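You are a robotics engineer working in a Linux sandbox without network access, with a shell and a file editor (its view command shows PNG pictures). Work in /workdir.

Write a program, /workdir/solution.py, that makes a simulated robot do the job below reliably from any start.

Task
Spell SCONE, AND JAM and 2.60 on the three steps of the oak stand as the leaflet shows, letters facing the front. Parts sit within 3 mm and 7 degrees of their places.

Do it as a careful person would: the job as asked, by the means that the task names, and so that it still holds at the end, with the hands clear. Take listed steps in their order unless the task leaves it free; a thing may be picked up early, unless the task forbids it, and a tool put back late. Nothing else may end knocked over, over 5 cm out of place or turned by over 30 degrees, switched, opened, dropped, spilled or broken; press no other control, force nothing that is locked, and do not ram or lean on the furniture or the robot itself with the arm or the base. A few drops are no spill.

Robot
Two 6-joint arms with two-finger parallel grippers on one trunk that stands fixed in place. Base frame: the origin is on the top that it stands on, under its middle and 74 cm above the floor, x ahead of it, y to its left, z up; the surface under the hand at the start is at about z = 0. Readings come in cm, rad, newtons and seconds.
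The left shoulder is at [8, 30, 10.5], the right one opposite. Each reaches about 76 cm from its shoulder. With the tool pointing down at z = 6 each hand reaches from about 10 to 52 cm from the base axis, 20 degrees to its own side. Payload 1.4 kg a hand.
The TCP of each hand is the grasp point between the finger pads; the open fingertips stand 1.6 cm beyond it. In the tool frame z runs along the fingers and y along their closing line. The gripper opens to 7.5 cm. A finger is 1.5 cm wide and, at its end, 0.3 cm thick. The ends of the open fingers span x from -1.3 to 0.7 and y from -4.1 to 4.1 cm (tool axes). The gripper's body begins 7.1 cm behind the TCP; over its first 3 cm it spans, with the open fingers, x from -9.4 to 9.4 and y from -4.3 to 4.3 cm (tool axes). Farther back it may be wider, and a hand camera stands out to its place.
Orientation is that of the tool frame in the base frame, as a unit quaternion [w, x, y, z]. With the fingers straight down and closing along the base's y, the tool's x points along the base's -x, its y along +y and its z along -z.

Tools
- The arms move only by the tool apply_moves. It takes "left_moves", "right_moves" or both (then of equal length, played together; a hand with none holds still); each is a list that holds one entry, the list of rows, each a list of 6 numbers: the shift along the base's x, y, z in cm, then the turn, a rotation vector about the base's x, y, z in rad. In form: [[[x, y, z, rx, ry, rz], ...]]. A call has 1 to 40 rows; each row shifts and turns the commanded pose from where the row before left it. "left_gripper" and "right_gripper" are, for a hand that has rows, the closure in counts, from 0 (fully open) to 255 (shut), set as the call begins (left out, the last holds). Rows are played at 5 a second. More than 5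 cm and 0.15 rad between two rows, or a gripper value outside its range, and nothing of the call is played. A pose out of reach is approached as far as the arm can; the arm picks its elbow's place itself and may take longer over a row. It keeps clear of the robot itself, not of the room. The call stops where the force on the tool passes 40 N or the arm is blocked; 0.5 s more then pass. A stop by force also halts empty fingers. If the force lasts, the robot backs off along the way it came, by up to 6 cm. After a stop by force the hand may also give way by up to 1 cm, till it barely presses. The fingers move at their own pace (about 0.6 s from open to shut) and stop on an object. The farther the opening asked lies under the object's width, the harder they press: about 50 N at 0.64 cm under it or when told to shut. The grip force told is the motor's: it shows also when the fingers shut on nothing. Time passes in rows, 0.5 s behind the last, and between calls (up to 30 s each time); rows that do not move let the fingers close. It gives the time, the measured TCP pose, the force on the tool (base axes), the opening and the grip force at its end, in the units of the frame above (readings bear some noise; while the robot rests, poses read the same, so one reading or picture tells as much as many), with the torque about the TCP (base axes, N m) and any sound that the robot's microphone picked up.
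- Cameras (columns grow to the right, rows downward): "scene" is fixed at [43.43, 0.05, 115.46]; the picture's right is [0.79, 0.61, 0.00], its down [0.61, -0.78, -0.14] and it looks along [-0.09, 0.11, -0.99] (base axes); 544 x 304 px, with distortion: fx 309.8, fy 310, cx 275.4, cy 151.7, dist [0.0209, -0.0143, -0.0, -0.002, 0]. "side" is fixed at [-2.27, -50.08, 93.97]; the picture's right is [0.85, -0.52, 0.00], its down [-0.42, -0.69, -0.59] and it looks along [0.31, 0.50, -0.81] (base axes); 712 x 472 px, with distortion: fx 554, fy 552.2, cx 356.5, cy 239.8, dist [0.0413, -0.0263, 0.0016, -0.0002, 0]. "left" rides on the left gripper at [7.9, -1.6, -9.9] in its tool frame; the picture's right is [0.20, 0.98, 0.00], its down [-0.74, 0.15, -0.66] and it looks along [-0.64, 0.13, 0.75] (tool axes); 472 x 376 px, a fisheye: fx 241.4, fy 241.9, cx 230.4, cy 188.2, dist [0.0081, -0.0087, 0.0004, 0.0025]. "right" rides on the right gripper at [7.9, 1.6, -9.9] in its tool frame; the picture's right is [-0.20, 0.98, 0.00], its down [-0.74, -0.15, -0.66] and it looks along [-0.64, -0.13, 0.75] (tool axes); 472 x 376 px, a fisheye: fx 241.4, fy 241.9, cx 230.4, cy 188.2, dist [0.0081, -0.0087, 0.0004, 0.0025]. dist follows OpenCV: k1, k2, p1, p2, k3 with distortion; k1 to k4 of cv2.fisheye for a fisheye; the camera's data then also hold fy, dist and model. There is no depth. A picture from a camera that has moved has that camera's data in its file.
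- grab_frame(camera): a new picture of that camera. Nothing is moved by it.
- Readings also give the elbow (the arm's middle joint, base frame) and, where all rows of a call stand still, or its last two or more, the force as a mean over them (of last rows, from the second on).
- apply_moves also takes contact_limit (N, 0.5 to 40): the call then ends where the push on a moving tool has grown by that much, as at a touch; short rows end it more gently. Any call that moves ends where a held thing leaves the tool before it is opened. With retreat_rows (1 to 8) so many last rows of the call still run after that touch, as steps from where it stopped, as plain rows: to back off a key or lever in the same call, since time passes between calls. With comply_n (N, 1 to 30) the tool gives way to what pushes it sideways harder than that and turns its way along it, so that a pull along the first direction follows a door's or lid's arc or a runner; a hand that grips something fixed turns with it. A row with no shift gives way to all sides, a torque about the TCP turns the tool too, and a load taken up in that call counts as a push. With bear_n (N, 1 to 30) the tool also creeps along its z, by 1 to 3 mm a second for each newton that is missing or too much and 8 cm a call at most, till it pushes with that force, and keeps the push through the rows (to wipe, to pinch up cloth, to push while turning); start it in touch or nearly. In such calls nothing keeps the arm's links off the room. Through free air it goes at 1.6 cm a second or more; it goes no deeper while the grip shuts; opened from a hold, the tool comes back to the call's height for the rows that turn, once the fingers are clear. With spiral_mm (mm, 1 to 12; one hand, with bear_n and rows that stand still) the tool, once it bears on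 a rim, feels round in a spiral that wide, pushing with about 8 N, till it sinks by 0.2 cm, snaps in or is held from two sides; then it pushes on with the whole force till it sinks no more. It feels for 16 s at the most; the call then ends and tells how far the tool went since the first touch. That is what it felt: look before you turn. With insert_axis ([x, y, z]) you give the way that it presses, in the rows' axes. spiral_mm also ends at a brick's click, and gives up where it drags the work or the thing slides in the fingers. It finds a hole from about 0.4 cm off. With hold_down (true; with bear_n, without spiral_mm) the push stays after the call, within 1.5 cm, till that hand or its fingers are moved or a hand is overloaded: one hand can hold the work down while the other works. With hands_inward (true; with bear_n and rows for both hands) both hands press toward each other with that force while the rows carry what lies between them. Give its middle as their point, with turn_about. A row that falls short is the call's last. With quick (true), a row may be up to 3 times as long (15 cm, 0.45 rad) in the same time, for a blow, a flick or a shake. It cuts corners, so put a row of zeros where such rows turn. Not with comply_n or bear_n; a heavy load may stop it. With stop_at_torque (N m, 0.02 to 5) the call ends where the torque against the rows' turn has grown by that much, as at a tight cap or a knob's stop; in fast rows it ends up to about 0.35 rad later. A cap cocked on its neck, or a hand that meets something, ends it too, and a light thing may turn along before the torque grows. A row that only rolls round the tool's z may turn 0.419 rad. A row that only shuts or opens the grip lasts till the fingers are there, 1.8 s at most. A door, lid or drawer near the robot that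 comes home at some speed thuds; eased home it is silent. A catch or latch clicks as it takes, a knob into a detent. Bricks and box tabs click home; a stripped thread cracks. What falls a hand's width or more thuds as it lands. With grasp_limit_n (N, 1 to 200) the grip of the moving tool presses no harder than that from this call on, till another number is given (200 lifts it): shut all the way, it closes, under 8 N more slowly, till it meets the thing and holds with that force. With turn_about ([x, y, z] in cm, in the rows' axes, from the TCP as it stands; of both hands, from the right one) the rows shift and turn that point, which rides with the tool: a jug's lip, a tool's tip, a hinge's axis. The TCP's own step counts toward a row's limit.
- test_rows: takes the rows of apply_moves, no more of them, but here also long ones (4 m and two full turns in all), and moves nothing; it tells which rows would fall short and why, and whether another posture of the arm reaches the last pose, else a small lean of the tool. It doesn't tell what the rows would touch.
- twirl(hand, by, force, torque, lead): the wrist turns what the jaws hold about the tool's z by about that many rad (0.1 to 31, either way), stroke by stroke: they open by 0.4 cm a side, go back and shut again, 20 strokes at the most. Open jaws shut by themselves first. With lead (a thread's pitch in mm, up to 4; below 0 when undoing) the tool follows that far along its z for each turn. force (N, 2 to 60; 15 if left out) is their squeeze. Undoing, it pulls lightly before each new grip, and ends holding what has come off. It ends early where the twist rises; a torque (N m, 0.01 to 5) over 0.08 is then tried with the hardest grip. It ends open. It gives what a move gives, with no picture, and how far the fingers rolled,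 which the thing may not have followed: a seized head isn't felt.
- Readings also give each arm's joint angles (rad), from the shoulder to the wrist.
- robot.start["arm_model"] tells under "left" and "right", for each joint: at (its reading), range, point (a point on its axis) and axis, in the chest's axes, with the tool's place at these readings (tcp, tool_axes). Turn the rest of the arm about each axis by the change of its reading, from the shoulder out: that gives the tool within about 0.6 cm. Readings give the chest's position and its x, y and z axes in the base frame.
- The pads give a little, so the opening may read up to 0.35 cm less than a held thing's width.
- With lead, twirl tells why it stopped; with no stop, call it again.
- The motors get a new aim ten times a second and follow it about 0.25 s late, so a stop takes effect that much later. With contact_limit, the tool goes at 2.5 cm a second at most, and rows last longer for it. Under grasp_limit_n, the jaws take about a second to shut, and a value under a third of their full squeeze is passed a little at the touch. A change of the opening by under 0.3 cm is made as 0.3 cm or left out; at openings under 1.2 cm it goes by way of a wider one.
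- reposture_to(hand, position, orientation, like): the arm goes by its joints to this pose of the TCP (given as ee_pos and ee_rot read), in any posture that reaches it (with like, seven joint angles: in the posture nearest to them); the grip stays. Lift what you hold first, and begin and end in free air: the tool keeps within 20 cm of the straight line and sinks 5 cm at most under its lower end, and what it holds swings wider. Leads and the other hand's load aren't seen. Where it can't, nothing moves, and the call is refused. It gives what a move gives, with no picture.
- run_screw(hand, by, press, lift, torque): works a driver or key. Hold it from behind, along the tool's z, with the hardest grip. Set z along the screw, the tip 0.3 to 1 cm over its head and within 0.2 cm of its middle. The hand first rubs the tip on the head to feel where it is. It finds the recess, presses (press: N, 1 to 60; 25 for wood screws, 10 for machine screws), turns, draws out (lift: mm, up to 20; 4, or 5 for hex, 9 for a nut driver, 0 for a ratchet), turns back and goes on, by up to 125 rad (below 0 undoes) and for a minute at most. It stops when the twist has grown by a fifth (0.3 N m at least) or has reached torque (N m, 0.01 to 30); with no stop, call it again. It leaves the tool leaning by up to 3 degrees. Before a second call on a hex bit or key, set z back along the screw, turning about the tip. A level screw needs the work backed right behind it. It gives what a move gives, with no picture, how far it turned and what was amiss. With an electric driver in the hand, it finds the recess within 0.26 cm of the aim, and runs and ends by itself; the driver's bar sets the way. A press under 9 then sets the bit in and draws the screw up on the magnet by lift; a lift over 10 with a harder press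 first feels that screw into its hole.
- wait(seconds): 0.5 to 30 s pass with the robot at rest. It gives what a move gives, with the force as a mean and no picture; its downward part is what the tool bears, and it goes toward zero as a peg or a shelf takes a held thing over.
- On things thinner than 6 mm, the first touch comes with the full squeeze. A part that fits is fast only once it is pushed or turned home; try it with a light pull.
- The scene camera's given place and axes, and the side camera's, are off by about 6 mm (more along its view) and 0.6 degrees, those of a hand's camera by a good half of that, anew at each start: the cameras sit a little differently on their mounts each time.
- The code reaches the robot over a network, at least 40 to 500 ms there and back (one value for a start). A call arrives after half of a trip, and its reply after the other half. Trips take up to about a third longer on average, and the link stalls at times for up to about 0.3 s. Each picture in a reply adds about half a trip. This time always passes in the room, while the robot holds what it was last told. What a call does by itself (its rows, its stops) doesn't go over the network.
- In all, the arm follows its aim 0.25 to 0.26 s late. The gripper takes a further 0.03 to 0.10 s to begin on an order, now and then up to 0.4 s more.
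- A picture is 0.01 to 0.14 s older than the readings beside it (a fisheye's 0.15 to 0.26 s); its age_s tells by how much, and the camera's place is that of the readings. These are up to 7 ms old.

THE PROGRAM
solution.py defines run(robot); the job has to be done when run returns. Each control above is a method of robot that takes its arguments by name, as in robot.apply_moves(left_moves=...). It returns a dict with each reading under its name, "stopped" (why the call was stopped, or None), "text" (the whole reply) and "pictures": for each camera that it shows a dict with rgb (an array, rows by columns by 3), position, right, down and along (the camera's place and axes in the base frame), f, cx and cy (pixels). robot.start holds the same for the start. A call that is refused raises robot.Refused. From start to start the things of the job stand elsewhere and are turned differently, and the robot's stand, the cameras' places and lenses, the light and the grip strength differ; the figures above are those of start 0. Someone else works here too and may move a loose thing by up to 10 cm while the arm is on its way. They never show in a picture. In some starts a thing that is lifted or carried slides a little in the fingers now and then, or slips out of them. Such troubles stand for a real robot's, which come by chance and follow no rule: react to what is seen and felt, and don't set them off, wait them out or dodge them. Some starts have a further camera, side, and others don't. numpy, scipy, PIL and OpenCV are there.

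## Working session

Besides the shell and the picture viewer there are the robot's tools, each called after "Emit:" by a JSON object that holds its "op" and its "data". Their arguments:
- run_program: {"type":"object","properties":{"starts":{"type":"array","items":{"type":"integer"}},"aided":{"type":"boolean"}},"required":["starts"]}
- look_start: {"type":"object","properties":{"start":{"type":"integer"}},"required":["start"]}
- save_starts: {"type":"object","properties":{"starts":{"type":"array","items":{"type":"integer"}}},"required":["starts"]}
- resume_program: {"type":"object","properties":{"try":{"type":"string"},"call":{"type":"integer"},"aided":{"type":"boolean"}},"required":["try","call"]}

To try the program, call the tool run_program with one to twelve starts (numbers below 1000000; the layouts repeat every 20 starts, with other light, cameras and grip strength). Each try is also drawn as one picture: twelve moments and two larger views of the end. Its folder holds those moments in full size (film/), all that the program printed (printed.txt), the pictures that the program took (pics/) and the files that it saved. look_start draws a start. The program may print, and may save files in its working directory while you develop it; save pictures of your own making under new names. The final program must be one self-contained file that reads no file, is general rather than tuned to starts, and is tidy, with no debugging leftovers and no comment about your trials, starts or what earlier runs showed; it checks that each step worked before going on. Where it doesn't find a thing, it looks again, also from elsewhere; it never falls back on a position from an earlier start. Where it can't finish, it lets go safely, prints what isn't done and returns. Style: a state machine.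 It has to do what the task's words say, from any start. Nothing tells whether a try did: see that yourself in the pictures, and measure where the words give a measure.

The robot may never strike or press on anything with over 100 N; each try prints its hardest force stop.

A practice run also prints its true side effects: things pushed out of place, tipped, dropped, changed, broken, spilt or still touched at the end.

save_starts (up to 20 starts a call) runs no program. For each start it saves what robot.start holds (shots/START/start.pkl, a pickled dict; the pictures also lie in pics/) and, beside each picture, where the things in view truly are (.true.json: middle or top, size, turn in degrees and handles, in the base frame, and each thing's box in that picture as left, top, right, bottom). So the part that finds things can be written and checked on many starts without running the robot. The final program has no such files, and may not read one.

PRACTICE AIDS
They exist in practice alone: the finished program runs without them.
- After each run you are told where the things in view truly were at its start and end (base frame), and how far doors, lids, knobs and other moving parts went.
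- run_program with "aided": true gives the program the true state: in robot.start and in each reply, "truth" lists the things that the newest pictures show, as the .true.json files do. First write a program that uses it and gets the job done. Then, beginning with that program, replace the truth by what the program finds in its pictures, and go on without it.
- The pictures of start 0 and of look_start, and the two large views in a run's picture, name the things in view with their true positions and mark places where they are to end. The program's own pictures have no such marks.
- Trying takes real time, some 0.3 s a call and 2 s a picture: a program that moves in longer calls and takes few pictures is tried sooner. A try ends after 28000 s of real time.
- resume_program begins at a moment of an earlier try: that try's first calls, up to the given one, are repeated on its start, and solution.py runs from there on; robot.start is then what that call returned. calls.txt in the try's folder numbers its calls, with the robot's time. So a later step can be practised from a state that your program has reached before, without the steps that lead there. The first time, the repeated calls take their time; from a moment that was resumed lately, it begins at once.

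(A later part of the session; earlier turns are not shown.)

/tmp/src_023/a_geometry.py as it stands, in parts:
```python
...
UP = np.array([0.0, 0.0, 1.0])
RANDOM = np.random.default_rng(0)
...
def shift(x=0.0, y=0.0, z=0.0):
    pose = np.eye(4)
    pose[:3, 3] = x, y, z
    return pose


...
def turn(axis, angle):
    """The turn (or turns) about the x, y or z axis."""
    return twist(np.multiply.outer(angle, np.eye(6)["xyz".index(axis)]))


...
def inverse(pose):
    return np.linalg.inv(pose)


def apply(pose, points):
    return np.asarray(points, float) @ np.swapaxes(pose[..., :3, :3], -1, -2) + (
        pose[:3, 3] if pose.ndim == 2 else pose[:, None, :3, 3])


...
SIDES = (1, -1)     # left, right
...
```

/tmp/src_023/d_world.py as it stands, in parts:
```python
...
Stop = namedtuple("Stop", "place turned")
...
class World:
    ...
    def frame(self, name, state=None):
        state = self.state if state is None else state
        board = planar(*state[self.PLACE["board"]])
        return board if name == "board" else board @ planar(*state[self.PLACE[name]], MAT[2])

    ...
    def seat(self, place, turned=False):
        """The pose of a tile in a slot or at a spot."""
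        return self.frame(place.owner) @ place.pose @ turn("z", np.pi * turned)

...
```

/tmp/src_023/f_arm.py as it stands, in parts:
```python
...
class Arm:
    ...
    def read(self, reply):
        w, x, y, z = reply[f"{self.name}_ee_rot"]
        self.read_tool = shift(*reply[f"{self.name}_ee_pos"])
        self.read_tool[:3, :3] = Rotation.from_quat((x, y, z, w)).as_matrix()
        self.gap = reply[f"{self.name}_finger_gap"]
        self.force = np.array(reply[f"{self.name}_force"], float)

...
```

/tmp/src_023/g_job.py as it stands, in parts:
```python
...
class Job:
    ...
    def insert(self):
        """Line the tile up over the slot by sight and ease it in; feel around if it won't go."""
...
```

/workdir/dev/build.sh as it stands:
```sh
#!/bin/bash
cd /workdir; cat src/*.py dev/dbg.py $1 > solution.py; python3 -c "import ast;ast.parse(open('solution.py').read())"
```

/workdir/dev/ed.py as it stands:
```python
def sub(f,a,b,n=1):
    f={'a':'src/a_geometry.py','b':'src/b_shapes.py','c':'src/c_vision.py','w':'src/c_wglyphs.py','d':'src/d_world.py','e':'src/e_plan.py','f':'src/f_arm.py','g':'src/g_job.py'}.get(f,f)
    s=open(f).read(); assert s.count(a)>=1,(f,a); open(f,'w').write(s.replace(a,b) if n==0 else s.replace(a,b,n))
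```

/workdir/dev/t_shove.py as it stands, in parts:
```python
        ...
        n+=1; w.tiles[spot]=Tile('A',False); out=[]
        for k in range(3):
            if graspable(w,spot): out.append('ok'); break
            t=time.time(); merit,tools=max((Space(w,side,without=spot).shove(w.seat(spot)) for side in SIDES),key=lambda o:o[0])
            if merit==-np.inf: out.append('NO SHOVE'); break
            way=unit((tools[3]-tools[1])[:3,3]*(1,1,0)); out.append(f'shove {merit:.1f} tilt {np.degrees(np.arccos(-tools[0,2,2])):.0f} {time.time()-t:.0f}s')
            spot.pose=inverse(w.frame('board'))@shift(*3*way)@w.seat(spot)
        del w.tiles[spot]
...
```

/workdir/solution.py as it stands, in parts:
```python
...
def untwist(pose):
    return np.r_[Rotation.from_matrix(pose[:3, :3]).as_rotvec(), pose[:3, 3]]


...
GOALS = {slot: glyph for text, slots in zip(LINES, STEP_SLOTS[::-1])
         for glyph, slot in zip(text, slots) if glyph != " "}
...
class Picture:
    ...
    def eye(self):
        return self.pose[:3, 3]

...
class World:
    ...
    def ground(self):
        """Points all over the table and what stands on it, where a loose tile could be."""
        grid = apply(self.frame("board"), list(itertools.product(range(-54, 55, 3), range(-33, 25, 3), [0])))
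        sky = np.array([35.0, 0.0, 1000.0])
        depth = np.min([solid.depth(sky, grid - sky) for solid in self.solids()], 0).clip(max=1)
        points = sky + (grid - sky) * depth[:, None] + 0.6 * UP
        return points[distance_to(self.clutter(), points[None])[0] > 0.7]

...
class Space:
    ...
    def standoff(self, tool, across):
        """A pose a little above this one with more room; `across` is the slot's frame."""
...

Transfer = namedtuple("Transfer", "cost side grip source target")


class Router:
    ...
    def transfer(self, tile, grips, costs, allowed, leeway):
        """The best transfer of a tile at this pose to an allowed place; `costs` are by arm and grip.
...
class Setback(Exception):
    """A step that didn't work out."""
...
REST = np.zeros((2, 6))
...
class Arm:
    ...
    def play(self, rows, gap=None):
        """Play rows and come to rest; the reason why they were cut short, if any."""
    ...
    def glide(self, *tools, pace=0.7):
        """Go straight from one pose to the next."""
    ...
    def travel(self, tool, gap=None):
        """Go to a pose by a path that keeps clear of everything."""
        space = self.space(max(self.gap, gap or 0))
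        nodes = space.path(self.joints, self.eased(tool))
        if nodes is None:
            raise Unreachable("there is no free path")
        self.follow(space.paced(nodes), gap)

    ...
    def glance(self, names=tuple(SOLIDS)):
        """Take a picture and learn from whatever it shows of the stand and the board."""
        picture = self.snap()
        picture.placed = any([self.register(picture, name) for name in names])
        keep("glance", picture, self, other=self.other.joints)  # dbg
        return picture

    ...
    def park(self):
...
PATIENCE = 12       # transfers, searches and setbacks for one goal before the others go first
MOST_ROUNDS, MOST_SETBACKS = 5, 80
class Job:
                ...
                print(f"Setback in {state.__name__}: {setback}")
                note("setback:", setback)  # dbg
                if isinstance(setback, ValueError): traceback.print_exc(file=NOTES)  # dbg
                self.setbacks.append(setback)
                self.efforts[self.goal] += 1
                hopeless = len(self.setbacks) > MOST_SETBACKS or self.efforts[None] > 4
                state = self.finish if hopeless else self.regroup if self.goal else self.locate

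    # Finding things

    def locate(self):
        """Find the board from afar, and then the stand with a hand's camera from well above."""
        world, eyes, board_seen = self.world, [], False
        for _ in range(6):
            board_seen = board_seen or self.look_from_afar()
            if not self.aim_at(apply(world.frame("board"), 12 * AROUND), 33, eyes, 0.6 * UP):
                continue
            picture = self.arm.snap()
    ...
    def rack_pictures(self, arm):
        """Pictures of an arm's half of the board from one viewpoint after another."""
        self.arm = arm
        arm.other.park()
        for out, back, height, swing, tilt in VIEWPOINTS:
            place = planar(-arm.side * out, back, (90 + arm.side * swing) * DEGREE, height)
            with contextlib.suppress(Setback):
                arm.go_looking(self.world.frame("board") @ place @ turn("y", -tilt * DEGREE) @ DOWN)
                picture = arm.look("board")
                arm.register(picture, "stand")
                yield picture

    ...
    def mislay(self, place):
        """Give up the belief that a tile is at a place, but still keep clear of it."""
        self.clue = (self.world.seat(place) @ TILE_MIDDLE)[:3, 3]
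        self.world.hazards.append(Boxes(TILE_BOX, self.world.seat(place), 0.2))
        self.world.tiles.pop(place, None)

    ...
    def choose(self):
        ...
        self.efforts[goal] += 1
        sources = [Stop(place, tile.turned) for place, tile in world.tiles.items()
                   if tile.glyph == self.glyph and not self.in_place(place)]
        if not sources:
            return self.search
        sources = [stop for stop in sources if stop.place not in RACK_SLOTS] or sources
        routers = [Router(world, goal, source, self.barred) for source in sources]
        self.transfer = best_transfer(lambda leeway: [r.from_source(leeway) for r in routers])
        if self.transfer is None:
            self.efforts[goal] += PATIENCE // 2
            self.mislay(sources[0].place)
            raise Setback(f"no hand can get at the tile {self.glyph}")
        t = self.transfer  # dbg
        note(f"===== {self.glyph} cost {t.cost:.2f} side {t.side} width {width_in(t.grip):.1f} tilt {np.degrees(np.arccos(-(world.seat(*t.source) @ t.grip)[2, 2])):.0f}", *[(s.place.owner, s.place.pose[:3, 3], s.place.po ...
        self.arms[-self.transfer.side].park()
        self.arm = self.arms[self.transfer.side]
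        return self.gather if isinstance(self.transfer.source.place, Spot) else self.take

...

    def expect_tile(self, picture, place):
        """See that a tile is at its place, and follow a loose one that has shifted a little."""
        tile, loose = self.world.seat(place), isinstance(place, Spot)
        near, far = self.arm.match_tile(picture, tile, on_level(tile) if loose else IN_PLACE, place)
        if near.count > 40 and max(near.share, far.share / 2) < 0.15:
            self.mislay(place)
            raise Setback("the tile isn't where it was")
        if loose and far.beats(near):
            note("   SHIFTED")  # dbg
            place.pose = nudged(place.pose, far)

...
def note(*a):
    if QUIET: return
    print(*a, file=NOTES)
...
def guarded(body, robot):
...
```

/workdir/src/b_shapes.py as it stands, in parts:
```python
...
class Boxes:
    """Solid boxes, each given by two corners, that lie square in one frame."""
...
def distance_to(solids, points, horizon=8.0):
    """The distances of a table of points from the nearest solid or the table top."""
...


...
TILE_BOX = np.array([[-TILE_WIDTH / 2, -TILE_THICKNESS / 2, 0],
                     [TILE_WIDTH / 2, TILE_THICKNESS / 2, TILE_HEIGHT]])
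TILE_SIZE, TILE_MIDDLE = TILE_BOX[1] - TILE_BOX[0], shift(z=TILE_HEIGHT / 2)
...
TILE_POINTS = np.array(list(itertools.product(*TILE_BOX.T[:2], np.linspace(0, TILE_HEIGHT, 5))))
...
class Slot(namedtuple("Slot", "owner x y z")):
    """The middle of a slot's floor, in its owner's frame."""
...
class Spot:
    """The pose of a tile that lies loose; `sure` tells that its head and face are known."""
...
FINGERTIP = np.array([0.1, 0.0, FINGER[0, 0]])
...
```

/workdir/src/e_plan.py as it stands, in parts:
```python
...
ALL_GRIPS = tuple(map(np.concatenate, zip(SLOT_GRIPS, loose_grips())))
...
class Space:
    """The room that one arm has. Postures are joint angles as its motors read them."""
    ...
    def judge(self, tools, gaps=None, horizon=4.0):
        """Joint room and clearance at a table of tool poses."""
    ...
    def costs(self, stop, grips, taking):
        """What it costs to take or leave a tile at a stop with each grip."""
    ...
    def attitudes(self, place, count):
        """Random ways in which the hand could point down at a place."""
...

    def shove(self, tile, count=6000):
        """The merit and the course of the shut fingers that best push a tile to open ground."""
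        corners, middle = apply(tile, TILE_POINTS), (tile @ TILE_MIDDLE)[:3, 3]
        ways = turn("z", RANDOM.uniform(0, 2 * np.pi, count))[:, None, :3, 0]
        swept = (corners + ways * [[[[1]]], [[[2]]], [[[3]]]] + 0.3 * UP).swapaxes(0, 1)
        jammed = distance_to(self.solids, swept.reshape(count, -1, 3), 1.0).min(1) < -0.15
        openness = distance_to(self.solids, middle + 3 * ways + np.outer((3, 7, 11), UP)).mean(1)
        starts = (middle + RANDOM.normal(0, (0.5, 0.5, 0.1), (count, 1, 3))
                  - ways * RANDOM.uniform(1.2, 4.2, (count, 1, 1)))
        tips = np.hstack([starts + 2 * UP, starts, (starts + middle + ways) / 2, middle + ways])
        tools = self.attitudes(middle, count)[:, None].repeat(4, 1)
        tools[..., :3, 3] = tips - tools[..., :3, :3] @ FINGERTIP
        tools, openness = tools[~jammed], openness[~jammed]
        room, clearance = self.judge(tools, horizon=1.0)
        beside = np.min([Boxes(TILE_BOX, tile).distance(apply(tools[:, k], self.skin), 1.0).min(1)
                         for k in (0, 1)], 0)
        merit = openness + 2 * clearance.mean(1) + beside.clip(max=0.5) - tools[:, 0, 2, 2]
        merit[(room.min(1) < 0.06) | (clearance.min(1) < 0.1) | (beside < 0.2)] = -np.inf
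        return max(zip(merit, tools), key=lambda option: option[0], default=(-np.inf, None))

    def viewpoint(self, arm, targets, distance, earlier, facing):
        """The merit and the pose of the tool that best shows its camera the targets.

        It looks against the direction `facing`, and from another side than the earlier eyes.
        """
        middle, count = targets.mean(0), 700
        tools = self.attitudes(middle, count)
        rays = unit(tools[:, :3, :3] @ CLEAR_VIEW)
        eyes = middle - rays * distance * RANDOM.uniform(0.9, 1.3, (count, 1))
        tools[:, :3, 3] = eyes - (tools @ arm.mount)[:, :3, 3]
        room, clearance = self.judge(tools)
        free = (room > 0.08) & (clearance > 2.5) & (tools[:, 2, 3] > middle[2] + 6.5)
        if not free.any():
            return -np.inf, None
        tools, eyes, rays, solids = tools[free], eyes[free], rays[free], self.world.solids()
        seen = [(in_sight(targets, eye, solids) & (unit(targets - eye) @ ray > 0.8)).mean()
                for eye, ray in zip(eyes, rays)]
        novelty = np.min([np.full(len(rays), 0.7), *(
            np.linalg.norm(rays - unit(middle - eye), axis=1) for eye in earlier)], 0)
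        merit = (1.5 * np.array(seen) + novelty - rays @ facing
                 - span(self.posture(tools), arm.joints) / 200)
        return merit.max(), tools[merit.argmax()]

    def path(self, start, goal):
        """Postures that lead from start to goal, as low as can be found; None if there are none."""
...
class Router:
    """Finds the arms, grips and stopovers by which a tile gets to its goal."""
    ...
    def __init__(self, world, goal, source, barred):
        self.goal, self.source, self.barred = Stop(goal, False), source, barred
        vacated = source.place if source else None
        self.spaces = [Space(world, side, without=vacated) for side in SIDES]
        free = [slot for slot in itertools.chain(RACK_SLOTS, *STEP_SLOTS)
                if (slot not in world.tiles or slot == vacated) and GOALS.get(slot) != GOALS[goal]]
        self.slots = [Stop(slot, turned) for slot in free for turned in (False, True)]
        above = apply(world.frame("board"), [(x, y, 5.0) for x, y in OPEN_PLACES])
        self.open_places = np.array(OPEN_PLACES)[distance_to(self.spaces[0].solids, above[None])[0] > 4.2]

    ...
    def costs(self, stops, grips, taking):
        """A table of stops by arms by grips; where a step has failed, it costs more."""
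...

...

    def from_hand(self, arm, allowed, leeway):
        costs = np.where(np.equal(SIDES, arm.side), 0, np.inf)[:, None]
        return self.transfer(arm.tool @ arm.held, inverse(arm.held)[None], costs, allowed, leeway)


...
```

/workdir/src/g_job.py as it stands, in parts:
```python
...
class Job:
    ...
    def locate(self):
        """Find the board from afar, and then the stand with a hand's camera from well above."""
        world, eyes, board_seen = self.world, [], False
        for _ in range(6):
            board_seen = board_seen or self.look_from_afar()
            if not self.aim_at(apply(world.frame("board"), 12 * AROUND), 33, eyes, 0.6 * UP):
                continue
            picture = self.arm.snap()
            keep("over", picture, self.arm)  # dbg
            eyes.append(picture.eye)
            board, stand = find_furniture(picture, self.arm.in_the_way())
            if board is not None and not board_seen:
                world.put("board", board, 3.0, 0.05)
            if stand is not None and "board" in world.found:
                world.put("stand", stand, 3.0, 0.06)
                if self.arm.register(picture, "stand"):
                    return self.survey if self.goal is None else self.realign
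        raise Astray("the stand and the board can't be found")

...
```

```bash
cd /workdir && cat > /tmp/e5.py <<'EOF'
import sys; sys.path.insert(0,'dev')
from ed import sub
s=open('src/e_plan.py').read()
a=s.index('    def shove(self, tile'); b=s.index('    def viewpoint(self, arm,')
s=s[:a]+'''    def shove(self, tile, way, count=700):
        """The cost and the course of the shut fingers that push a loose tile a little this way."""
        middle = (tile @ TILE_MIDDLE)[:3, 3]
        starts = (middle + RANDOM.normal(0, (0.5, 0.5, 0.1), (count, 1, 3))
                  - way * RANDOM.uniform(1.2, 4.2, (count, 1, 1)))
        tools = self.attitudes(middle, count)[:, None].repeat(4, 1)
        tips = starts + [2 * UP, (0, 0, 0), 2 * way, 4 * way]
        tools[..., :3, 3] = tips - tools[..., :3, :3] @ FINGERTIP
        room, clearance = self.judge(tools, horizon=1.0)
        above, beside, _, pressing = (Boxes(TILE_BOX, tile).distance(apply(pose, self.skin), 1.0).min(1)
                                      for pose in tools.swapaxes(0, 1))
        cost = tools[:, 0, 2, 2] - 2 * clearance.mean(1) + 3 * np.abs(beside - 0.5)
        cost += np.linalg.norm(np.cross(starts[:, 0] - middle, way), axis=1)
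        cost[(room.min(1) < 0.06) | (clearance.min(1) < 0.1) | (np.minimum(above, beside) < 0.2)] = np.inf
        return cost.min(), tools[cost.argmin()]

'''+s[b:]
s=s.replace('''        above, beside, _, pressing = (Boxes(TILE_BOX, tile).distance(apply(pose, self.skin), 1.0).min(1)
                                      for pose in tools.swapaxes(0, 1))
''','''        above, beside = (Boxes(TILE_BOX, tile).distance(apply(tools[:, k], self.skin), 2.0).min(1)
                         for k in (0, 1))
''')
open('src/e_plan.py','w').write(s)
sub('e','''    def from_hand(self, arm''','''    def way_out(self, way):
        """How far the loose tile has to be pushed this way until a hand can take it."""
        tile = self.world.seat(*self.source)
        for distance in np.arange(1.5, 20, 1.5):
            there = shift(*distance * way) @ tile
            corners = apply(there, TILE_POINTS) + 0.3 * UP
            if distance_to(self.spaces[0].solids, corners[None]).min() < -0.1:
                return np.inf if distance < 4 else 25.0
            stop = Stop(Spot(inverse(self.world.frame("board")) @ there), False)
            if distance > 2 and np.isfinite(self.costs([stop], ALL_GRIPS[0], True)).any():
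                return distance
        return 25.0

    def best_shove(self):
        """The cost, the arm and its course for pushing the loose tile to where it can be taken."""
        options = [(np.inf, None, None)]
        for way in turn("z", np.arange(16) * np.pi / 8 + RANDOM.random())[:, :3, 0]:
            distance = self.way_out(way)
            for space in self.spaces if distance < np.inf else ():
                cost, course = space.shove(self.world.seat(*self.source), way)
                options.append((cost + 0.4 * distance, space.side, course))
        return min(options, key=lambda option: option[0])

    def from_hand(self, arm''')
sub('e','''        self.goal, self.source, self.barred = Stop(goal, False), source, barred
''','''        self.world, self.goal, self.source, self.barred = world, Stop(goal, False), source, barred
''')
sub('dev/t_shove.py','''merit,tools=max((Space(w,side,without=spot).shove(w.seat(spot)) for side in SIDES),key=lambda o:o[0])
            if merit==-np.inf''','''merit,side,tools=Router(w,goal,Stop(spot,False),[]).best_shove()
            if merit==np.inf''')
sub('dev/t_shove.py','range(3)','range(6)')
sub('dev/t_shove.py',"f'shove {merit:.1f} tilt {np.degrees(np.arccos(-tools[0,2,2])):.0f} {time.time()-t:.0f}s'","f'{merit:.0f}/{time.time()-t:.0f}s'")
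sub('dev/t_shove.py',"shift(*3*way)","shift(*3.4*way)")
EOF
python3 /tmp/e5.py; export OMP_NUM_THREADS=1 OPENBLAS_NUM_THREADS=1; (python3 dev/t_shove.py 0 > /tmp/f0.txt 2>&1 &  python3 dev/t_shove.py 1 > /tmp/f1.txt 2>&1; wait); cat /tmp/f0.txt /tmp/f1.txt | cut -c1-150 | tail -50
```

```text
18 [-6.  9.  3.] stand [-5. 11.] ['3/4s', '2/4s', '-1/3s', 'ok']
18 [-4.  9.  1.] stand [-4. 12.] ['1/4s', 'ok']
6 [-0. 10.  1.] stand [ 6. 12.] ['10/4s', '9/4s', '9/4s', '3/2s', '9/3s', '4/3s']
18 [-2. 10.  3.] stand [-2. 12.] ['1/4s', '-0/4s', '-1/3s', 'ok']
1 [-12.  10.   1.] stand [-12.  12.] ['2/4s', 'ok']
8 [-3. 12.  1.] stand [ -2. -10.] ['4/3s', '2/2s', '1/1s', '-0/1s', 'ok']
0 [18.  3.  1.] stand [-3. 13.] ['9/2s', '8/2s', '9/1s', '9/2s', '9/2s', '2/2s']
40 of 266
16 [-1. 11.  1.] stand [-1. 14.] ['8/5s', '2/5s', '1/4s', '0/5s', 'ok']
6 [-7.  8.  1.] stand [-1. 14.] ['0/5s', 'ok']
7 [16.  6.  1.] stand [-4. 15.] ['-1/4s', 'ok']
2 [-2. 10.  1.] stand [-2. 13.] ['1/5s', 'ok']
11 [14.  9.  1.] stand [14. 12.] ['0/4s', 'ok']
13 [6. 9. 3.] stand [ 6. 11.] ['5/5s', '2/4s', '-1/5s', 'ok']
13 [ 0. 12.  1.] stand [ 0. 15.] ['2/4s', '0/4s', '5/4s', '0/4s', '0/4s', 'ok']
13 [12. 10.  1.] stand [12. 13.] ['0/3s', 'ok']
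18 [-10.  13.   1.] stand [-10.  16.] ['-0/2s', 'ok']
9 [-4.  9.  1.] stand [-4. 11.] ['2/2s', 'ok']
12 [-11.   7.   1.] stand [-9. 12.] ['0/4s', '-0/4s', 'ok']
12 [17.  1.  1.] stand [18.  1.] ['-0/1s', 'ok']
12 [-7.  9.  1.] stand [-4. 13.] ['0/4s', 'ok']
13 [-12.   9.   3.] stand [-12.  12.] ['1/4s', '-2/4s', 'ok']
4 [-1. 13.  1.] stand [-1. 15.] ['-1/4s', '-0/4s', 'ok']
3 [ 27. -13.   1.] stand [ -1. -33.] ['-0/2s', '0/3s', '-0/2s', 'ok']
12 [-2.  9.  1.] stand [ 1. 13.] ['1/4s', '-0/5s', 'ok']
12 [ 5. 12.  1.] stand [ 8. 15.] ['-0/3s', 'ok']
4 [-10.   8.   1.] stand [-10.  11.] ['4/3s', 'NO SHOVE']
12 [-17.   5.   3.] stand [-15.  11.] ['-1/3s', 'ok']
2 [-7. 10.  3.] stand [-7. 12.] ['-0/6s', 'ok']
6 [-17.  -3.   1.] stand [-15.  11.] ['-0/2s', 'ok']
18 [-8.  8.  1.] stand [-8. 11.] ['NO SHOVE']
5 [7. 3. 1.] stand [-3. 13.] ['-0/4s', 'ok']
13 [-6.  9.  3.] stand [-6. 12.] ['2/4s', '0/5s', 'ok']
14 [-7.  6.  1.] stand [ 0. 12.] ['0/4s', 'ok']
15 [ 6. 11.  3.] stand [ 6. 13.] ['-1/4s', 'ok']
6 [ 5. 12.  3.] stand [11.  9.] ['9/3s', '1/2s', '2/2s', '2/2s', '1/2s', '2/2s']
11 [-6.  8.  1.] stand [-6. 11.] ['11/4s', 'NO SHOVE']
4 [17.  7.  1.] stand [17.  9.] ['-0/2s', 'ok']
4 [11.  9.  1.] stand [11. 12.] ['1/4s', 'ok']
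4 [ 6. 11.  1.] stand [ 6. 13.] ['2/5s', '0/5s', 'ok']
12 [-16.   6.   3.] stand [-13.  12.] ['-1/4s', 'ok']
4 [ 7. 13.  3.] stand [ 7. 16.] ['-1/5s', 'ok']
14 [ 1. 12.  1.] stand [10. 12.] ['0/3s', 'ok']
9 [-13.  10.   1.] stand [-13.  13.] ['0/3s', 'ok']
4 [-9. 11.  3.] stand [-9. 13.] ['1/5s', '-1/5s', '-2/5s', 'ok']
16 [11.  8.  3.] stand [11. 10.] ['0/4s', 'ok']
19 [ 4. 10.  1.] stand [ 4. 12.] ['11/4s', 'NO SHOVE']
19 [-2. 10.  3.] stand [-2. 13.] ['-1/5s', '-1/5s', 'ok']
15 [-3.  9.  3.] stand [-3. 12.] ['4/5s', '5/5s', '3/6s', '3/6s', '1/6s', '-1/5s']
41 of 296
```

```bash
cd /workdir && cat > /tmp/e6.py <<'EOF'
import sys; sys.path.insert(0,'dev')
from ed import sub
sub('g','''        if self.transfer is None:
            self.efforts[goal] += PATIENCE // 2
            self.mislay(sources[0].place)
            raise Setback(f"no hand can get at the tile {self.glyph}")
''','''        if self.transfer is None:
            self.transfer = routers[0].best_shove()
            return self.shove
''')
sub('g','''    def expect_tile(self''','''    def shove(self):
        """Push a tile that no grip can get at a little way towards open ground."""
        world, (cost, side, course, source) = self.world, self.transfer
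        note("===== SHOVE", cost, side)  # dbg
        if cost == np.inf:
            self.efforts[self.goal] += PATIENCE // 2
            self.mislay(source.place)
            raise Setback(f"no hand can get at the tile {self.glyph}")
        arm = self.take_turn(side)
        course = inverse(world.seat(*source)) @ course
        clear = arm.space(0.0).standoff(world.seat(*source) @ course[0], np.eye(4))
        arm.travel(clear, 0.0)
        arm.glance()
        arm.glide(world.seat(*source) @ course[0])
        arm.glance()
        course = world.seat(*source) @ course
        self.mislay(source.place)
        self.clue += (course[-1] - course[1])[:3, 3] * 0.7
        rows = arm.glide(*course[1:], pace=0.3)
        note("   shoved", untwist(inverse(course[-1]) @ arm.tool), arm.force)  # dbg
        arm.play(-rows[::-1])
        arm.glide(clear)
        return self.search

    def expect_tile(self''')
sub('g','''        self.arms[-self.transfer.side].park()
        self.arm = self.arms[self.transfer.side]
''','''        self.take_turn(self.transfer.side)
''')
sub('g','''    # Finding things
''','''    def take_turn(self, side):
        """Park the other arm and let this one work."""
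        self.arms[-side].park()
        self.arm = self.arms[side]
        return self.arm

    # Finding things
''')
sub('g','''        self.arm = arm
        arm.other.park()
        for out''','''        self.take_turn(arm.side)
        for out''')
sub('g','''            arm.other.park()
            self.arm = arm
            with''','''            self.take_turn(arm.side)
            with''')
sub('e','''Transfer = namedtuple("Transfer", "cost side grip source target")
''','''Transfer = namedtuple("Transfer", "cost side grip source target")
Shove = namedtuple("Shove", "cost side course source")
''')
sub('e','''        """The cost, the arm and its course for pushing the loose tile to where it can be taken."""
        options = [(np.inf, None, None)]
''','''        """The best push of the tile towards a place where it can be taken."""
        options = [Shove(np.inf, None, None, self.source)]
''')
sub('e','''options.append((cost + 0.4 * distance, space.side, course))
        return min(options, key=lambda option: option[0])''','''options.append(Shove(cost + 0.4 * distance, space.side, course, self.source))
        return min(options, key=lambda shove: shove.cost)''')
sub('e','''        for way in turn("z", np.arange(16) * np.pi / 8 + RANDOM.random())[:, :3, 0]:
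''','''        ways = turn("z", np.arange(16) * np.pi / 8 + RANDOM.random())[:, :3, 0]
        for way in ways if isinstance(self.source.place, Spot) else ():
''')
sub('dev/t_shove.py','merit,side,tools=','merit,side,tools,_=')
EOF
python3 /tmp/e6.py; cat dev/x_drop3.py; cat > dev/x_pocket.py <<'EOF'


class PocketJob(Job):
    dropped = ()

    def carry(self):
        arm, world = self.arm, self.world
        if self.goal in self.dropped: return super().carry()
        self.dropped += (self.goal,)
        space, count = arm.space(), 6000
        spots = apply(world.frame("stand"), RNG.uniform((-15, 10, 2), (15, 14, 9), (count, 3)))
        tools = space.attitudes(spots.mean(0), count)
        tools[:, :3, 3] = spots - (tools @ arm.held @ TILE_MIDDLE)[:, :3, 3]
        room, clearance = space.judge(tools)
        ok = (room > 0.08) & (clearance > 1.0) & (np.abs(apply(inverse(world.frame("board")), spots)[:, 1]) < 13)
        if not ok.any(): return super().carry()
        arm.travel(tools[ok][(spots[ok, 2] + 0.4 * np.abs(apply(inverse(world.frame("stand")), spots[ok])[:, 0] - RNG.uniform(-10, 10))).argmin()])
        arm.play(REST, gap=2.0)
        raise Setback("dropped on purpose")


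def run(robot):
    global RNG
    RNG = np.random.default_rng(int(abs(robot.start["left_ee_pos"][0]) * 1000 + robot.start["pictures"]["left"]["f"] * 100))
    items = [(s, g) for s, g in GOALS.items()]
    GOALS.clear(); GOALS.update(items[k] for k in RNG.permutation(len(items))[:2])
    globals().update(MOST_ROUNDS=2, MOST_SETBACKS=14)
    print(list(GOALS.values()))
    guarded(lambda r: PocketJob(r).run(), robot)
EOF
dev/build.sh dev/x_pocket.py; python3 dev/undef.py solution.py
```

```text
class DropJob(Job):
    dropped = ()

    def carry(self):
        arm = self.arm
        if self.goal not in self.dropped:
            self.dropped += (self.goal,)
            self.plan_docking()
            space = arm.space(); steps = space.path(arm.joints, arm.eased(space.standoff(self.hand_at(FREE), self.world.seat(*self.transfer.target))))
            rows = arm.rows_through(space.paced(steps)); k = RNG.integers(1, len(rows) - 1)
            if not arm.play(rows[:k]): arm.play(rows[k:k + 2], gap=1.6)
            note("LOST (test)", self.glyph, arm.tool[:3, 3])
            raise Setback("test drop")
        return super().carry()


def run(robot):
    global RNG, MOST_SETBACKS
    RNG = np.random.default_rng(int(abs(robot.start["left_ee_pos"][0]) * 1000 + robot.start["pictures"]["left"]["f"] * 100))
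    slots = list(GOALS)
    for k in RNG.permutation(len(slots))[3:]: del GOALS[slots[k]]
    MOST_SETBACKS = 10
    print(list(GOALS.values()))
    guarded(lambda r: DropJob(r).run(), robot)
undefined set()
unused ['truth']
attrs? {'_replace'}
```

Emit:
{"op": "run_program", "data": {"starts": [503,509,512,514,505,511], "aided": true}}

```text
start 503: the program ran to its end; ended at 651 s after 237 calls; force stops 0; side effects: none; picture: runs/024_start503/film.png
truly, at the start (base frame, cm): oak letter stand middle [30.4, -1.6, 10.8], turned -20.0 degrees; letter a tile middle [40.0, 30.2, 3.8], turned -90.0 degrees; letter a tile middle [40.0, 24.0, 3.8], turned -90.0 degrees; letter c tile middle [40.0, 17.8, 3.8], turned -90.0 degrees; letter d tile middle [31.5, 30.2, 3.8], turned -90.0 degrees; letter e tile middle [31.5, 24.0, 3.8], turned -90.0 degrees; letter j tile middle [31.5, 17.8, 3.8], turned -90.0 degrees; letter m tile middle [23.0, 30.2, 3.8], turned -90.0 degrees; letter n tile middle [23.0, 24.0, 3.8], turned -90.0 degrees; letter n tile middle [23.0, 17.8, 3.8], turned -90.0 degrees; letter o tile middle [40.0, -27.8, 3.8], turned -90.0 degrees; letter s tile middle [40.0, -40.2, 3.8], turned -90.0 degrees; figure nought tile middle [31.5, -34.0, 3.8], turned -90.0 degrees; figure two tile middle [31.5, -40.2, 3.8], turned -90.0 degrees; figure six tile middle [23.0, -40.2, 3.8], turned -90.0 degrees; letter r tile middle [40.0, -34.0, 3.8], turned -90.0 degrees
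truly, at the end (base frame, cm): oak letter stand middle [30.4, -1.6, 10.8], turned -20.0 degrees; letter a tile middle [40.0, 30.2, 3.8], turned -90.0 degrees; letter a tile middle [40.0, 24.0, 3.8], turned -90.0 degrees; letter c tile middle [40.0, 17.8, 3.8], turned -90.0 degrees; letter d tile middle [26.7, -0.9, 8.8], turned -21.0 degrees; letter e tile middle [31.5, 24.0, 3.8], turned -90.0 degrees; letter j tile middle [31.5, 17.8, 3.8], turned -90.0 degrees; letter m tile middle [23.0, 30.2, 3.8], turned -90.0 degrees; letter n tile middle [35.6, 1.5, 12.6], turned -20.0 degrees; letter n tile middle [23.0, 17.8, 3.8], turned -90.0 degrees; letter o tile middle [40.0, -27.8, 3.8], turned -90.0 degrees; letter s tile middle [40.0, -40.2, 3.8], turned -90.0 degrees; figure nought tile middle [31.5, -34.0, 3.8], turned -90.0 degrees; figure two tile middle [31.5, -40.2, 3.8], turned -90.0 degrees; figure six tile middle [23.0, -40.2, 3.8], turned -90.0 degrees; figure five tile middle [23.0, -34.0, 3.8], turned -90.0 degrees
['D', 'N']
Setback in carry: dropped on purpose
Setback in carry: dropped on purpose
Setback in gather: the hand was stopped: stopped in row 7 (right hand): the held thing left the tool; the commanded pose is now the measured one
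real 1029

start 509: the program ran to its end; ended at 571 s after 191 calls; force stops 0; side effects: none; picture: runs/024_start509/film.png
truly, at the start (base frame, cm): oak letter stand middle [29.0, 10.0, 10.8], turned -90.0 degrees; letter a tile middle [40.0, 45.2, 3.8], turned -90.0 degrees; letter a tile middle [40.0, 39.0, 3.8], turned -90.0 degrees; letter c tile middle [40.0, 32.8, 3.8], turned -90.0 degrees; letter d tile middle [31.5, 45.2, 3.8], turned -90.0 degrees; letter e tile middle [31.5, 39.0, 3.8], turned -90.0 degrees; letter j tile middle [31.5, 32.8, 3.8], turned -90.0 degrees; letter m tile middle [23.0, 45.2, 3.8], turned -90.0 degrees; letter n tile middle [23.0, 39.0, 3.8], turned -90.0 degrees; letter n tile middle [23.0, 32.8, 3.8], turned -90.0 degrees; letter o tile middle [40.0, -12.8, 3.8], turned -90.0 degrees; letter s tile middle [40.0, -25.2, 3.8], turned -90.0 degrees; figure nought tile middle [31.5, -19.0, 3.8], turned -90.0 degrees; figure two tile middle [31.5, -25.2, 3.8], turned -90.0 degrees; figure six tile middle [23.0, -25.2, 3.8], turned -90.0 degrees; letter r tile middle [40.0, -19.0, 3.8], turned -90.0 degrees
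truly, at the end (base frame, cm): oak letter stand middle [29.0, 10.0, 10.8], turned -90.0 degrees; letter a tile middle [40.0, 45.2, 3.8], turned -90.0 degrees; letter a tile middle [40.0, 39.0, 3.8], turned -90.0 degrees; letter c tile middle [40.0, 32.8, 3.8], turned -90.0 degrees; letter d tile middle [31.5, 45.2, 3.8], turned -90.0 degrees; letter e tile middle [31.5, 39.0, 3.8], turned -90.0 degrees; letter j tile middle [31.5, 32.8, 3.8], turned -90.0 degrees; letter m tile middle [23.0, 45.2, 3.8], turned -90.0 degrees; letter n tile middle [23.0, 39.0, 3.8], turned -90.0 degrees; letter n tile middle [28.5, 17.6, 8.8], turned -89.0 degrees; letter o tile middle [33.7, 10.0, 12.6], turned -90.0 degrees; letter s tile middle [40.0, -25.2, 3.8], turned -90.0 degrees; figure nought tile middle [31.5, -19.0, 3.8], turned -90.0 degrees; figure two tile middle [31.5, -25.2, 3.8], turned -90.0 degrees; figure six tile middle [23.0, -25.2, 3.8], turned -90.0 degrees; figure five tile middle [23.0, -19.0, 3.8], turned -90.0 degrees
['N', 'O']
Setback in carry: dropped on purpose
Setback in carry: dropped on purpose
real 894

start 512: the program ran to its end; ended at 617 s after 187 calls; force stops 0; side effects: none; picture: runs/024_start512/film.png
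truly, at the start (base frame, cm): oak letter stand middle [32.9, 1.4, 10.8], turned -81.0 degrees; letter a tile middle [45.0, 36.0, 3.8], turned -90.0 degrees; letter a tile middle [45.0, 29.8, 3.8], turned -90.0 degrees; letter c tile middle [45.0, 23.6, 3.8], turned -90.0 degrees; letter d tile middle [36.5, 36.0, 3.8], turned -90.0 degrees; letter e tile middle [36.5, 29.8, 3.8], turned -90.0 degrees; letter j tile middle [36.5, 23.6, 3.8], turned -90.0 degrees; letter m tile middle [28.0, 36.0, 3.8], turned -90.0 degrees; letter n tile middle [28.0, 29.8, 3.8], turned -90.0 degrees; letter n tile middle [28.0, 23.6, 3.8], turned -90.0 degrees; letter o tile middle [45.0, -22.0, 3.8], turned -90.0 degrees; letter s tile middle [44.9, -34.4, 3.8], turned -90.0 degrees; figure nought tile middle [36.5, -28.2, 3.8], turned -90.0 degrees; figure two tile middle [36.4, -34.4, 3.8], turned -90.0 degrees; figure six tile middle [27.9, -34.4, 3.8], turned -90.0 degrees; letter r tile middle [45.0, -28.2, 3.8], turned -90.0 degrees
truly, at the end (base frame, cm): oak letter stand middle [32.9, 1.4, 10.8], turned -81.0 degrees; letter a tile middle [45.0, 36.0, 3.8], turned -90.0 degrees; letter a tile middle [45.0, 29.8, 3.8], turned -90.0 degrees; letter c tile middle [45.0, 23.6, 3.8], turned -90.0 degrees; letter d tile middle [36.5, 36.0, 3.8], turned -90.0 degrees; letter e tile middle [36.5, 29.8, 3.8], turned -90.0 degrees; letter j tile middle [33.0, -2.5, 8.8], turned -81.0 degrees; letter m tile middle [28.0, 36.0, 3.8], turned -90.0 degrees; letter n tile middle [31.1, 8.8, 8.8], turned -80.0 degrees; letter n tile middle [28.0, 23.6, 3.8], turned -90.0 degrees; letter o tile middle [45.0, -22.0, 3.8], turned -90.0 degrees; letter s tile middle [44.9, -34.4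, 3.8], turned -90.0 degrees; figure nought tile middle [36.5, -28.2, 3.8], turned -90.0 degrees; figure two tile middle [36.4, -34.4, 3.8], turned -90.0 degrees; figure six tile middle [27.9, -34.4, 3.8], turned -90.0 degrees; figure five tile middle [28.0, -28.2, 3.8], turned -90.0 degrees
['N', 'J']
Setback in carry: dropped on purpose
Setback in gather: the fingers can't get round the tile
Setback in gather: the board isn't where it was
Setback in gather: the tile isn't where it was
Setback in gather: the tile isn't where it was
Setback in carry: dropped on purpose
real 955

start 514: the program ran to its end; ended at 647 s after 233 calls; force stops 0; side effects: none; picture: runs/024_start514/film.png
truly, at the start (base frame, cm): oak letter stand middle [32.3, 1.0, 10.8], turned -56.0 degrees; letter a tile middle [44.6, 36.0, 3.8], turned -90.0 degrees; letter a tile middle [44.6, 29.8, 3.8], turned -90.0 degrees; letter c tile middle [44.6, 23.6, 3.8], turned -90.0 degrees; letter d tile middle [36.1, 36.0, 3.8], turned -90.0 degrees; letter e tile middle [36.1, 29.8, 3.8], turned -90.0 degrees; letter j tile middle [36.1, 23.6, 3.8], turned -90.0 degrees; letter m tile middle [27.6, 36.0, 3.8], turned -90.0 degrees; letter n tile middle [27.6, 29.8, 3.8], turned -90.0 degrees; letter n tile middle [27.6, 23.6, 3.8], turned -90.0 degrees; letter o tile middle [44.7, -22.0, 3.8], turned -90.0 degrees; letter s tile middle [44.7, -34.4, 3.8], turned -90.0 degrees; figure nought tile middle [36.2, -28.2, 3.8], turned -90.0 degrees; figure two tile middle [36.2, -34.4, 3.8], turned -90.0 degrees; figure six tile middle [27.7, -34.4, 3.8], turned -90.0 degrees; letter r tile middle [44.7, -28.2, 3.8], turned -90.0 degrees
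truly, at the end (base frame, cm): oak letter stand middle [32.3, 1.0, 10.8], turned -56.0 degrees; letter a tile middle [25.5, 10.2, 8.8], turned -55.0 degrees; letter a tile middle [44.6, 29.8, 3.8], turned -90.0 degrees; letter c tile middle [44.6, 23.6, 3.8], turned -90.0 degrees; letter d tile middle [36.1, 36.0, 3.8], turned -90.0 degrees; letter e tile middle [36.1, 29.8, 3.8], turned -90.0 degrees; letter j tile middle [36.1, 23.6, 3.8], turned -90.0 degrees; letter m tile middle [27.6, 36.0, 3.8], turned -90.0 degrees; letter n tile middle [27.6, 29.8, 3.8], turned -90.0 degrees; letter n tile middle [27.6, 23.6, 3.8], turned -90.0 degrees; letter o tile middle [36.2, 3.7, 12.6], turned -56.0 degrees; letter s tile middle [44.7, -34.4, 3.8], turned -90.0 degrees; figure nought tile middle [36.2, -28.2, 3.8], turned -90.0 degrees; figure two tile middle [36.2, -34.4, 3.8], turned -90.0 degrees; figure six tile middle [27.7, -34.4, 3.8], turned -90.0 degrees; figure five tile middle [27.7, -28.2, 3.8], turned -90.0 degrees
['O', 'A']
Setback in carry: dropped on purpose
Setback in shove: no hand can get at the tile A
DOUBT
real 1018

start 505: the program ran to its end; ended at 692 s after 232 calls; force stops 0; side effects: none; picture: runs/024_start505/film.png
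truly, at the start (base frame, cm): oak letter stand middle [35.8, 5.1, 10.8], turned -175.0 degrees; letter a tile middle [45.0, 35.2, 3.8], turned -90.0 degrees; letter a tile middle [45.0, 29.0, 3.8], turned -90.0 degrees; letter c tile middle [45.0, 22.8, 3.8], turned -90.0 degrees; letter d tile middle [36.5, 35.2, 3.8], turned -90.0 degrees; letter e tile middle [36.5, 29.0, 3.8], turned -90.0 degrees; letter j tile middle [36.5, 22.8, 3.8], turned -90.0 degrees; letter m tile middle [28.0, 35.2, 3.8], turned -90.0 degrees; letter n tile middle [28.0, 29.0, 3.8], turned -90.0 degrees; letter n tile middle [28.0, 22.8, 3.8], turned -90.0 degrees; letter o tile middle [45.0, -22.8, 3.8], turned -90.0 degrees; letter s tile middle [45.0, -35.2, 3.8], turned -90.0 degrees; figure nought tile middle [36.5, -29.0, 3.8], turned -90.0 degrees; figure two tile middle [36.5, -35.2, 3.8], turned -90.0 degrees; figure six tile middle [28.0, -35.2, 3.8], turned -90.0 degrees; letter r tile middle [45.0, -29.0, 3.8], turned -90.0 degrees
truly, at the end (base frame, cm): oak letter stand middle [35.9, 5.1, 10.8], turned -175.0 degrees; letter a tile middle [45.0, 35.2, 3.8], turned -90.0 degrees; letter a tile middle [45.0, 29.0, 3.8], turned -90.0 degrees; letter c tile middle [45.0, 22.8, 3.8], turned -90.0 degrees; letter d tile middle [39.6, 6.0, 8.8], turned -176.0 degrees; letter e tile middle [36.5, 29.0, 3.8], turned -90.0 degrees; letter j tile middle [32.0, 5.3, 8.8], turned -174.0 degrees; letter m tile middle [28.0, 35.2, 3.8], turned -90.0 degrees; letter n tile middle [28.0, 29.0, 3.8], turned -90.0 degrees; letter n tile middle [28.0, 22.8, 3.8], turned -90.0 degrees; letter o tile middle [45.0, -22.8, 3.8], turned -90.0 degrees; letter s tile middle [45.0, -35.2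, 3.8], turned -90.0 degrees; figure nought tile middle [36.5, -29.0, 3.8], turned -90.0 degrees; figure two tile middle [36.5, -35.2, 3.8], turned -90.0 degrees; figure six tile middle [28.0, -35.2, 3.8], turned -90.0 degrees; figure five tile middle [28.0, -29.0, 3.8], turned -90.0 degrees
['J', 'D']
Setback in carry: dropped on purpose
Setback in insert: the tile won't go into its slot
Setback in carry: dropped on purpose
real 1157

start 511: the program ran to its end; ended at 620 s after 214 calls; force stops 1, the hardest at 47 N; side effects: none; picture: runs/024_start511/film.png
truly, at the start (base frame, cm): oak letter stand middle [33.4, 6.1, 10.8], turned -91.0 degrees; letter a tile middle [45.0, 41.1, 3.8], turned -91.0 degrees; letter a tile middle [44.9, 34.9, 3.8], turned -91.0 degrees; letter c tile middle [44.8, 28.7, 3.8], turned -91.0 degrees; letter d tile middle [36.5, 41.2, 3.8], turned -91.0 degrees; letter e tile middle [36.4, 35.0, 3.8], turned -91.0 degrees; letter j tile middle [36.3, 28.8, 3.8], turned -91.0 degrees; letter m tile middle [28.0, 41.4, 3.8], turned -91.0 degrees; letter n tile middle [27.9, 35.2, 3.8], turned -91.0 degrees; letter n tile middle [27.8, 29.0, 3.8], turned -91.0 degrees; letter o tile middle [43.9, -16.9, 3.8], turned -91.0 degrees; letter s tile middle [43.7, -29.3, 3.8], turned -91.0 degrees; figure nought tile middle [35.3, -22.9, 3.8], turned -91.0 degrees; figure two tile middle [35.2, -29.1, 3.8], turned -91.0 degrees; figure six tile middle [26.7, -29.0, 3.8], turned -91.0 degrees; letter r tile middle [43.8, -23.1, 3.8], turned -91.0 degrees
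truly, at the end (base frame, cm): oak letter stand middle [33.4, 6.1, 10.8], turned -91.0 degrees; letter a tile middle [45.0, 41.1, 3.8], turned -91.0 degrees; letter a tile middle [44.9, 34.9, 3.8], turned -91.0 degrees; letter c tile middle [44.8, 28.7, 3.8], turned -91.0 degrees; letter d tile middle [36.5, 41.2, 3.8], turned -91.0 degrees; letter e tile middle [36.4, 35.0, 3.8], turned -91.0 degrees; letter j tile middle [36.3, 28.8, 3.8], turned -91.0 degrees; letter m tile middle [43.6, 9.1, 1.4], turned 179.0 degrees; letter n tile middle [27.9, 35.2, 3.8], turned -91.0 degrees; letter n tile middle [27.8, 29.0, 3.8], turned -91.0 degrees; letter o tile middle [43.9, -16.9, 3.8], turned -91.0 degrees; letter s tile middle [43.7, -29.3, 3.8], turned -91.0 degrees; figure nought tile middle [35.3, -22.9, 3.8], turned -91.0 degrees; figure two tile middle [35.2, -29.1, 3.8], turned -91.0 degrees; figure six tile middle [27.6, 6.2, 5.0], turned -91.0 degrees; figure five tile middle [26.8, -22.8, 3.8], turned -91.0 degrees
['M', '6']
Setback in carry: dropped on purpose
Setback in search: a tile M can't be found
Setback in carry: dropped on purpose
Setback in shove: the hand was stopped: stopped in row 28 (left hand): the force on the tool passed its limit at 47 N (the readings are from after the stop); the commanded pose is now the measured one
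Setback in shove: no hand can get at the tile M
Setback in search: a tile M can't be found
Not done: the M of the middle step isn't in its place.
real 844
```

```bash
cd /workdir; cat > dev/n.sh <<'EOF'
#!/bin/bash
# compact notes: n.sh RUN
grep -n "STATE\|=====\|setback\|FOUND\|examine\|   find\|shoved\|SLID\|SHIFT\|JOLT\|DOUBT\|LOOKING\|SEAT\|   SET\|stopped" runs/$1/notes.txt | grep -v "STATE choose\|STATE regroup" | sed 's/Slot(owner=//; s/  */ /g' | cut -c1-${2:-130}
EOF
chmod +x dev/n.sh; dev/n.sh 024_start511
```

```text
3:STATE locate
15:STATE survey
19: JOLT from 0.27 [ 0.003 -0.022 0.053 0.998 0.785 0.493]
46:===== M cost 5.16 side 1 width 0.8 tilt 5 ('board', array([-35.2, -8.5, 1. ]), array([0., 0., 1.]), False) ('stand', array([ 3.
50:STATE take
66:STATE carry
71:setback: dropped on purpose
77:STATE search
87: examine [43.931 8.509 2.063]
229:setback: a tile M can't be found
232:===== 6 cost 0.00 side -1 width 0.8 tilt 5 ('board', array([35.2, -8.5, 1. ]), array([0., 0., 1.]), False) ('stand', array([ 0
236:STATE take
252:STATE carry
257:setback: dropped on purpose
262:STATE search
269: examine [47.395 5.306 2.036]
285: JOLT from 0.41 [ 0.003 -0. -0. 0.004 -0.086 0.105]
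290: find [ 8.078 59.108] None [47.334 3.766 2.6 ] [-1. 0. 0.]
292:FOUND 6 None [ 1.709 11.255 2.6 ] [-1. 0. 0.]
294:===== 6 cost 5.75 side -1 width 0.8 tilt 40 ('board', array([-1.008, 10.578, 2.6 ]), array([-1., 0., 0.]), False) ('board', ar
295:STATE gather
316:STATE carry
324: SLID False
326:STATE insert
384: SEAT [-0.009 -0.089 -0.971] [ 1.2 -0.2 1.5]
385:STATE release
392: LOOKING AGAIN
400: LOOKING AGAIN
410:===== 6 cost 0.00 side -1 width 0.8 tilt 5 ('board', array([35.2, -8.5, 1. ]), array([0., 0., 1.]), True) ('stand', array([ 0.
411:STATE take
427:STATE carry
436:STATE insert
448: SEAT [ 0.096 0.03 -0.889] [ 0.1 -1.3 -0.4]
449:STATE release
458:STATE search
471: examine [43.793 8.344 1.916]
485: find [ 8.843 41.099] None [43.829 9.389 1.4 ] [ 0. -1. 0.]
487:FOUND None None [-3.434 7.729 1.4 ] [ 0. 1. -0.]
489:STATE shove
490:===== SHOVE 0.5028976927480607 1
495: > 31 rows t=432.1 gap=0.0 F=[0.4 0.9 2.5] {'left_gripper': 255} stopped in row 28 (left hand): the force on the tool passed i
496:setback: the hand was stopped: stopped in row 28 (left hand): the force on the tool passed its limit at 47 N (the readings are
501:STATE shove
502:===== SHOVE inf None
503:setback: no hand can get at the tile M
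509:STATE search
510: examine [43.829 9.389 1.4 ]
658:setback: a tile M can't be found
661:STATE inspect
669:STATE finish
```

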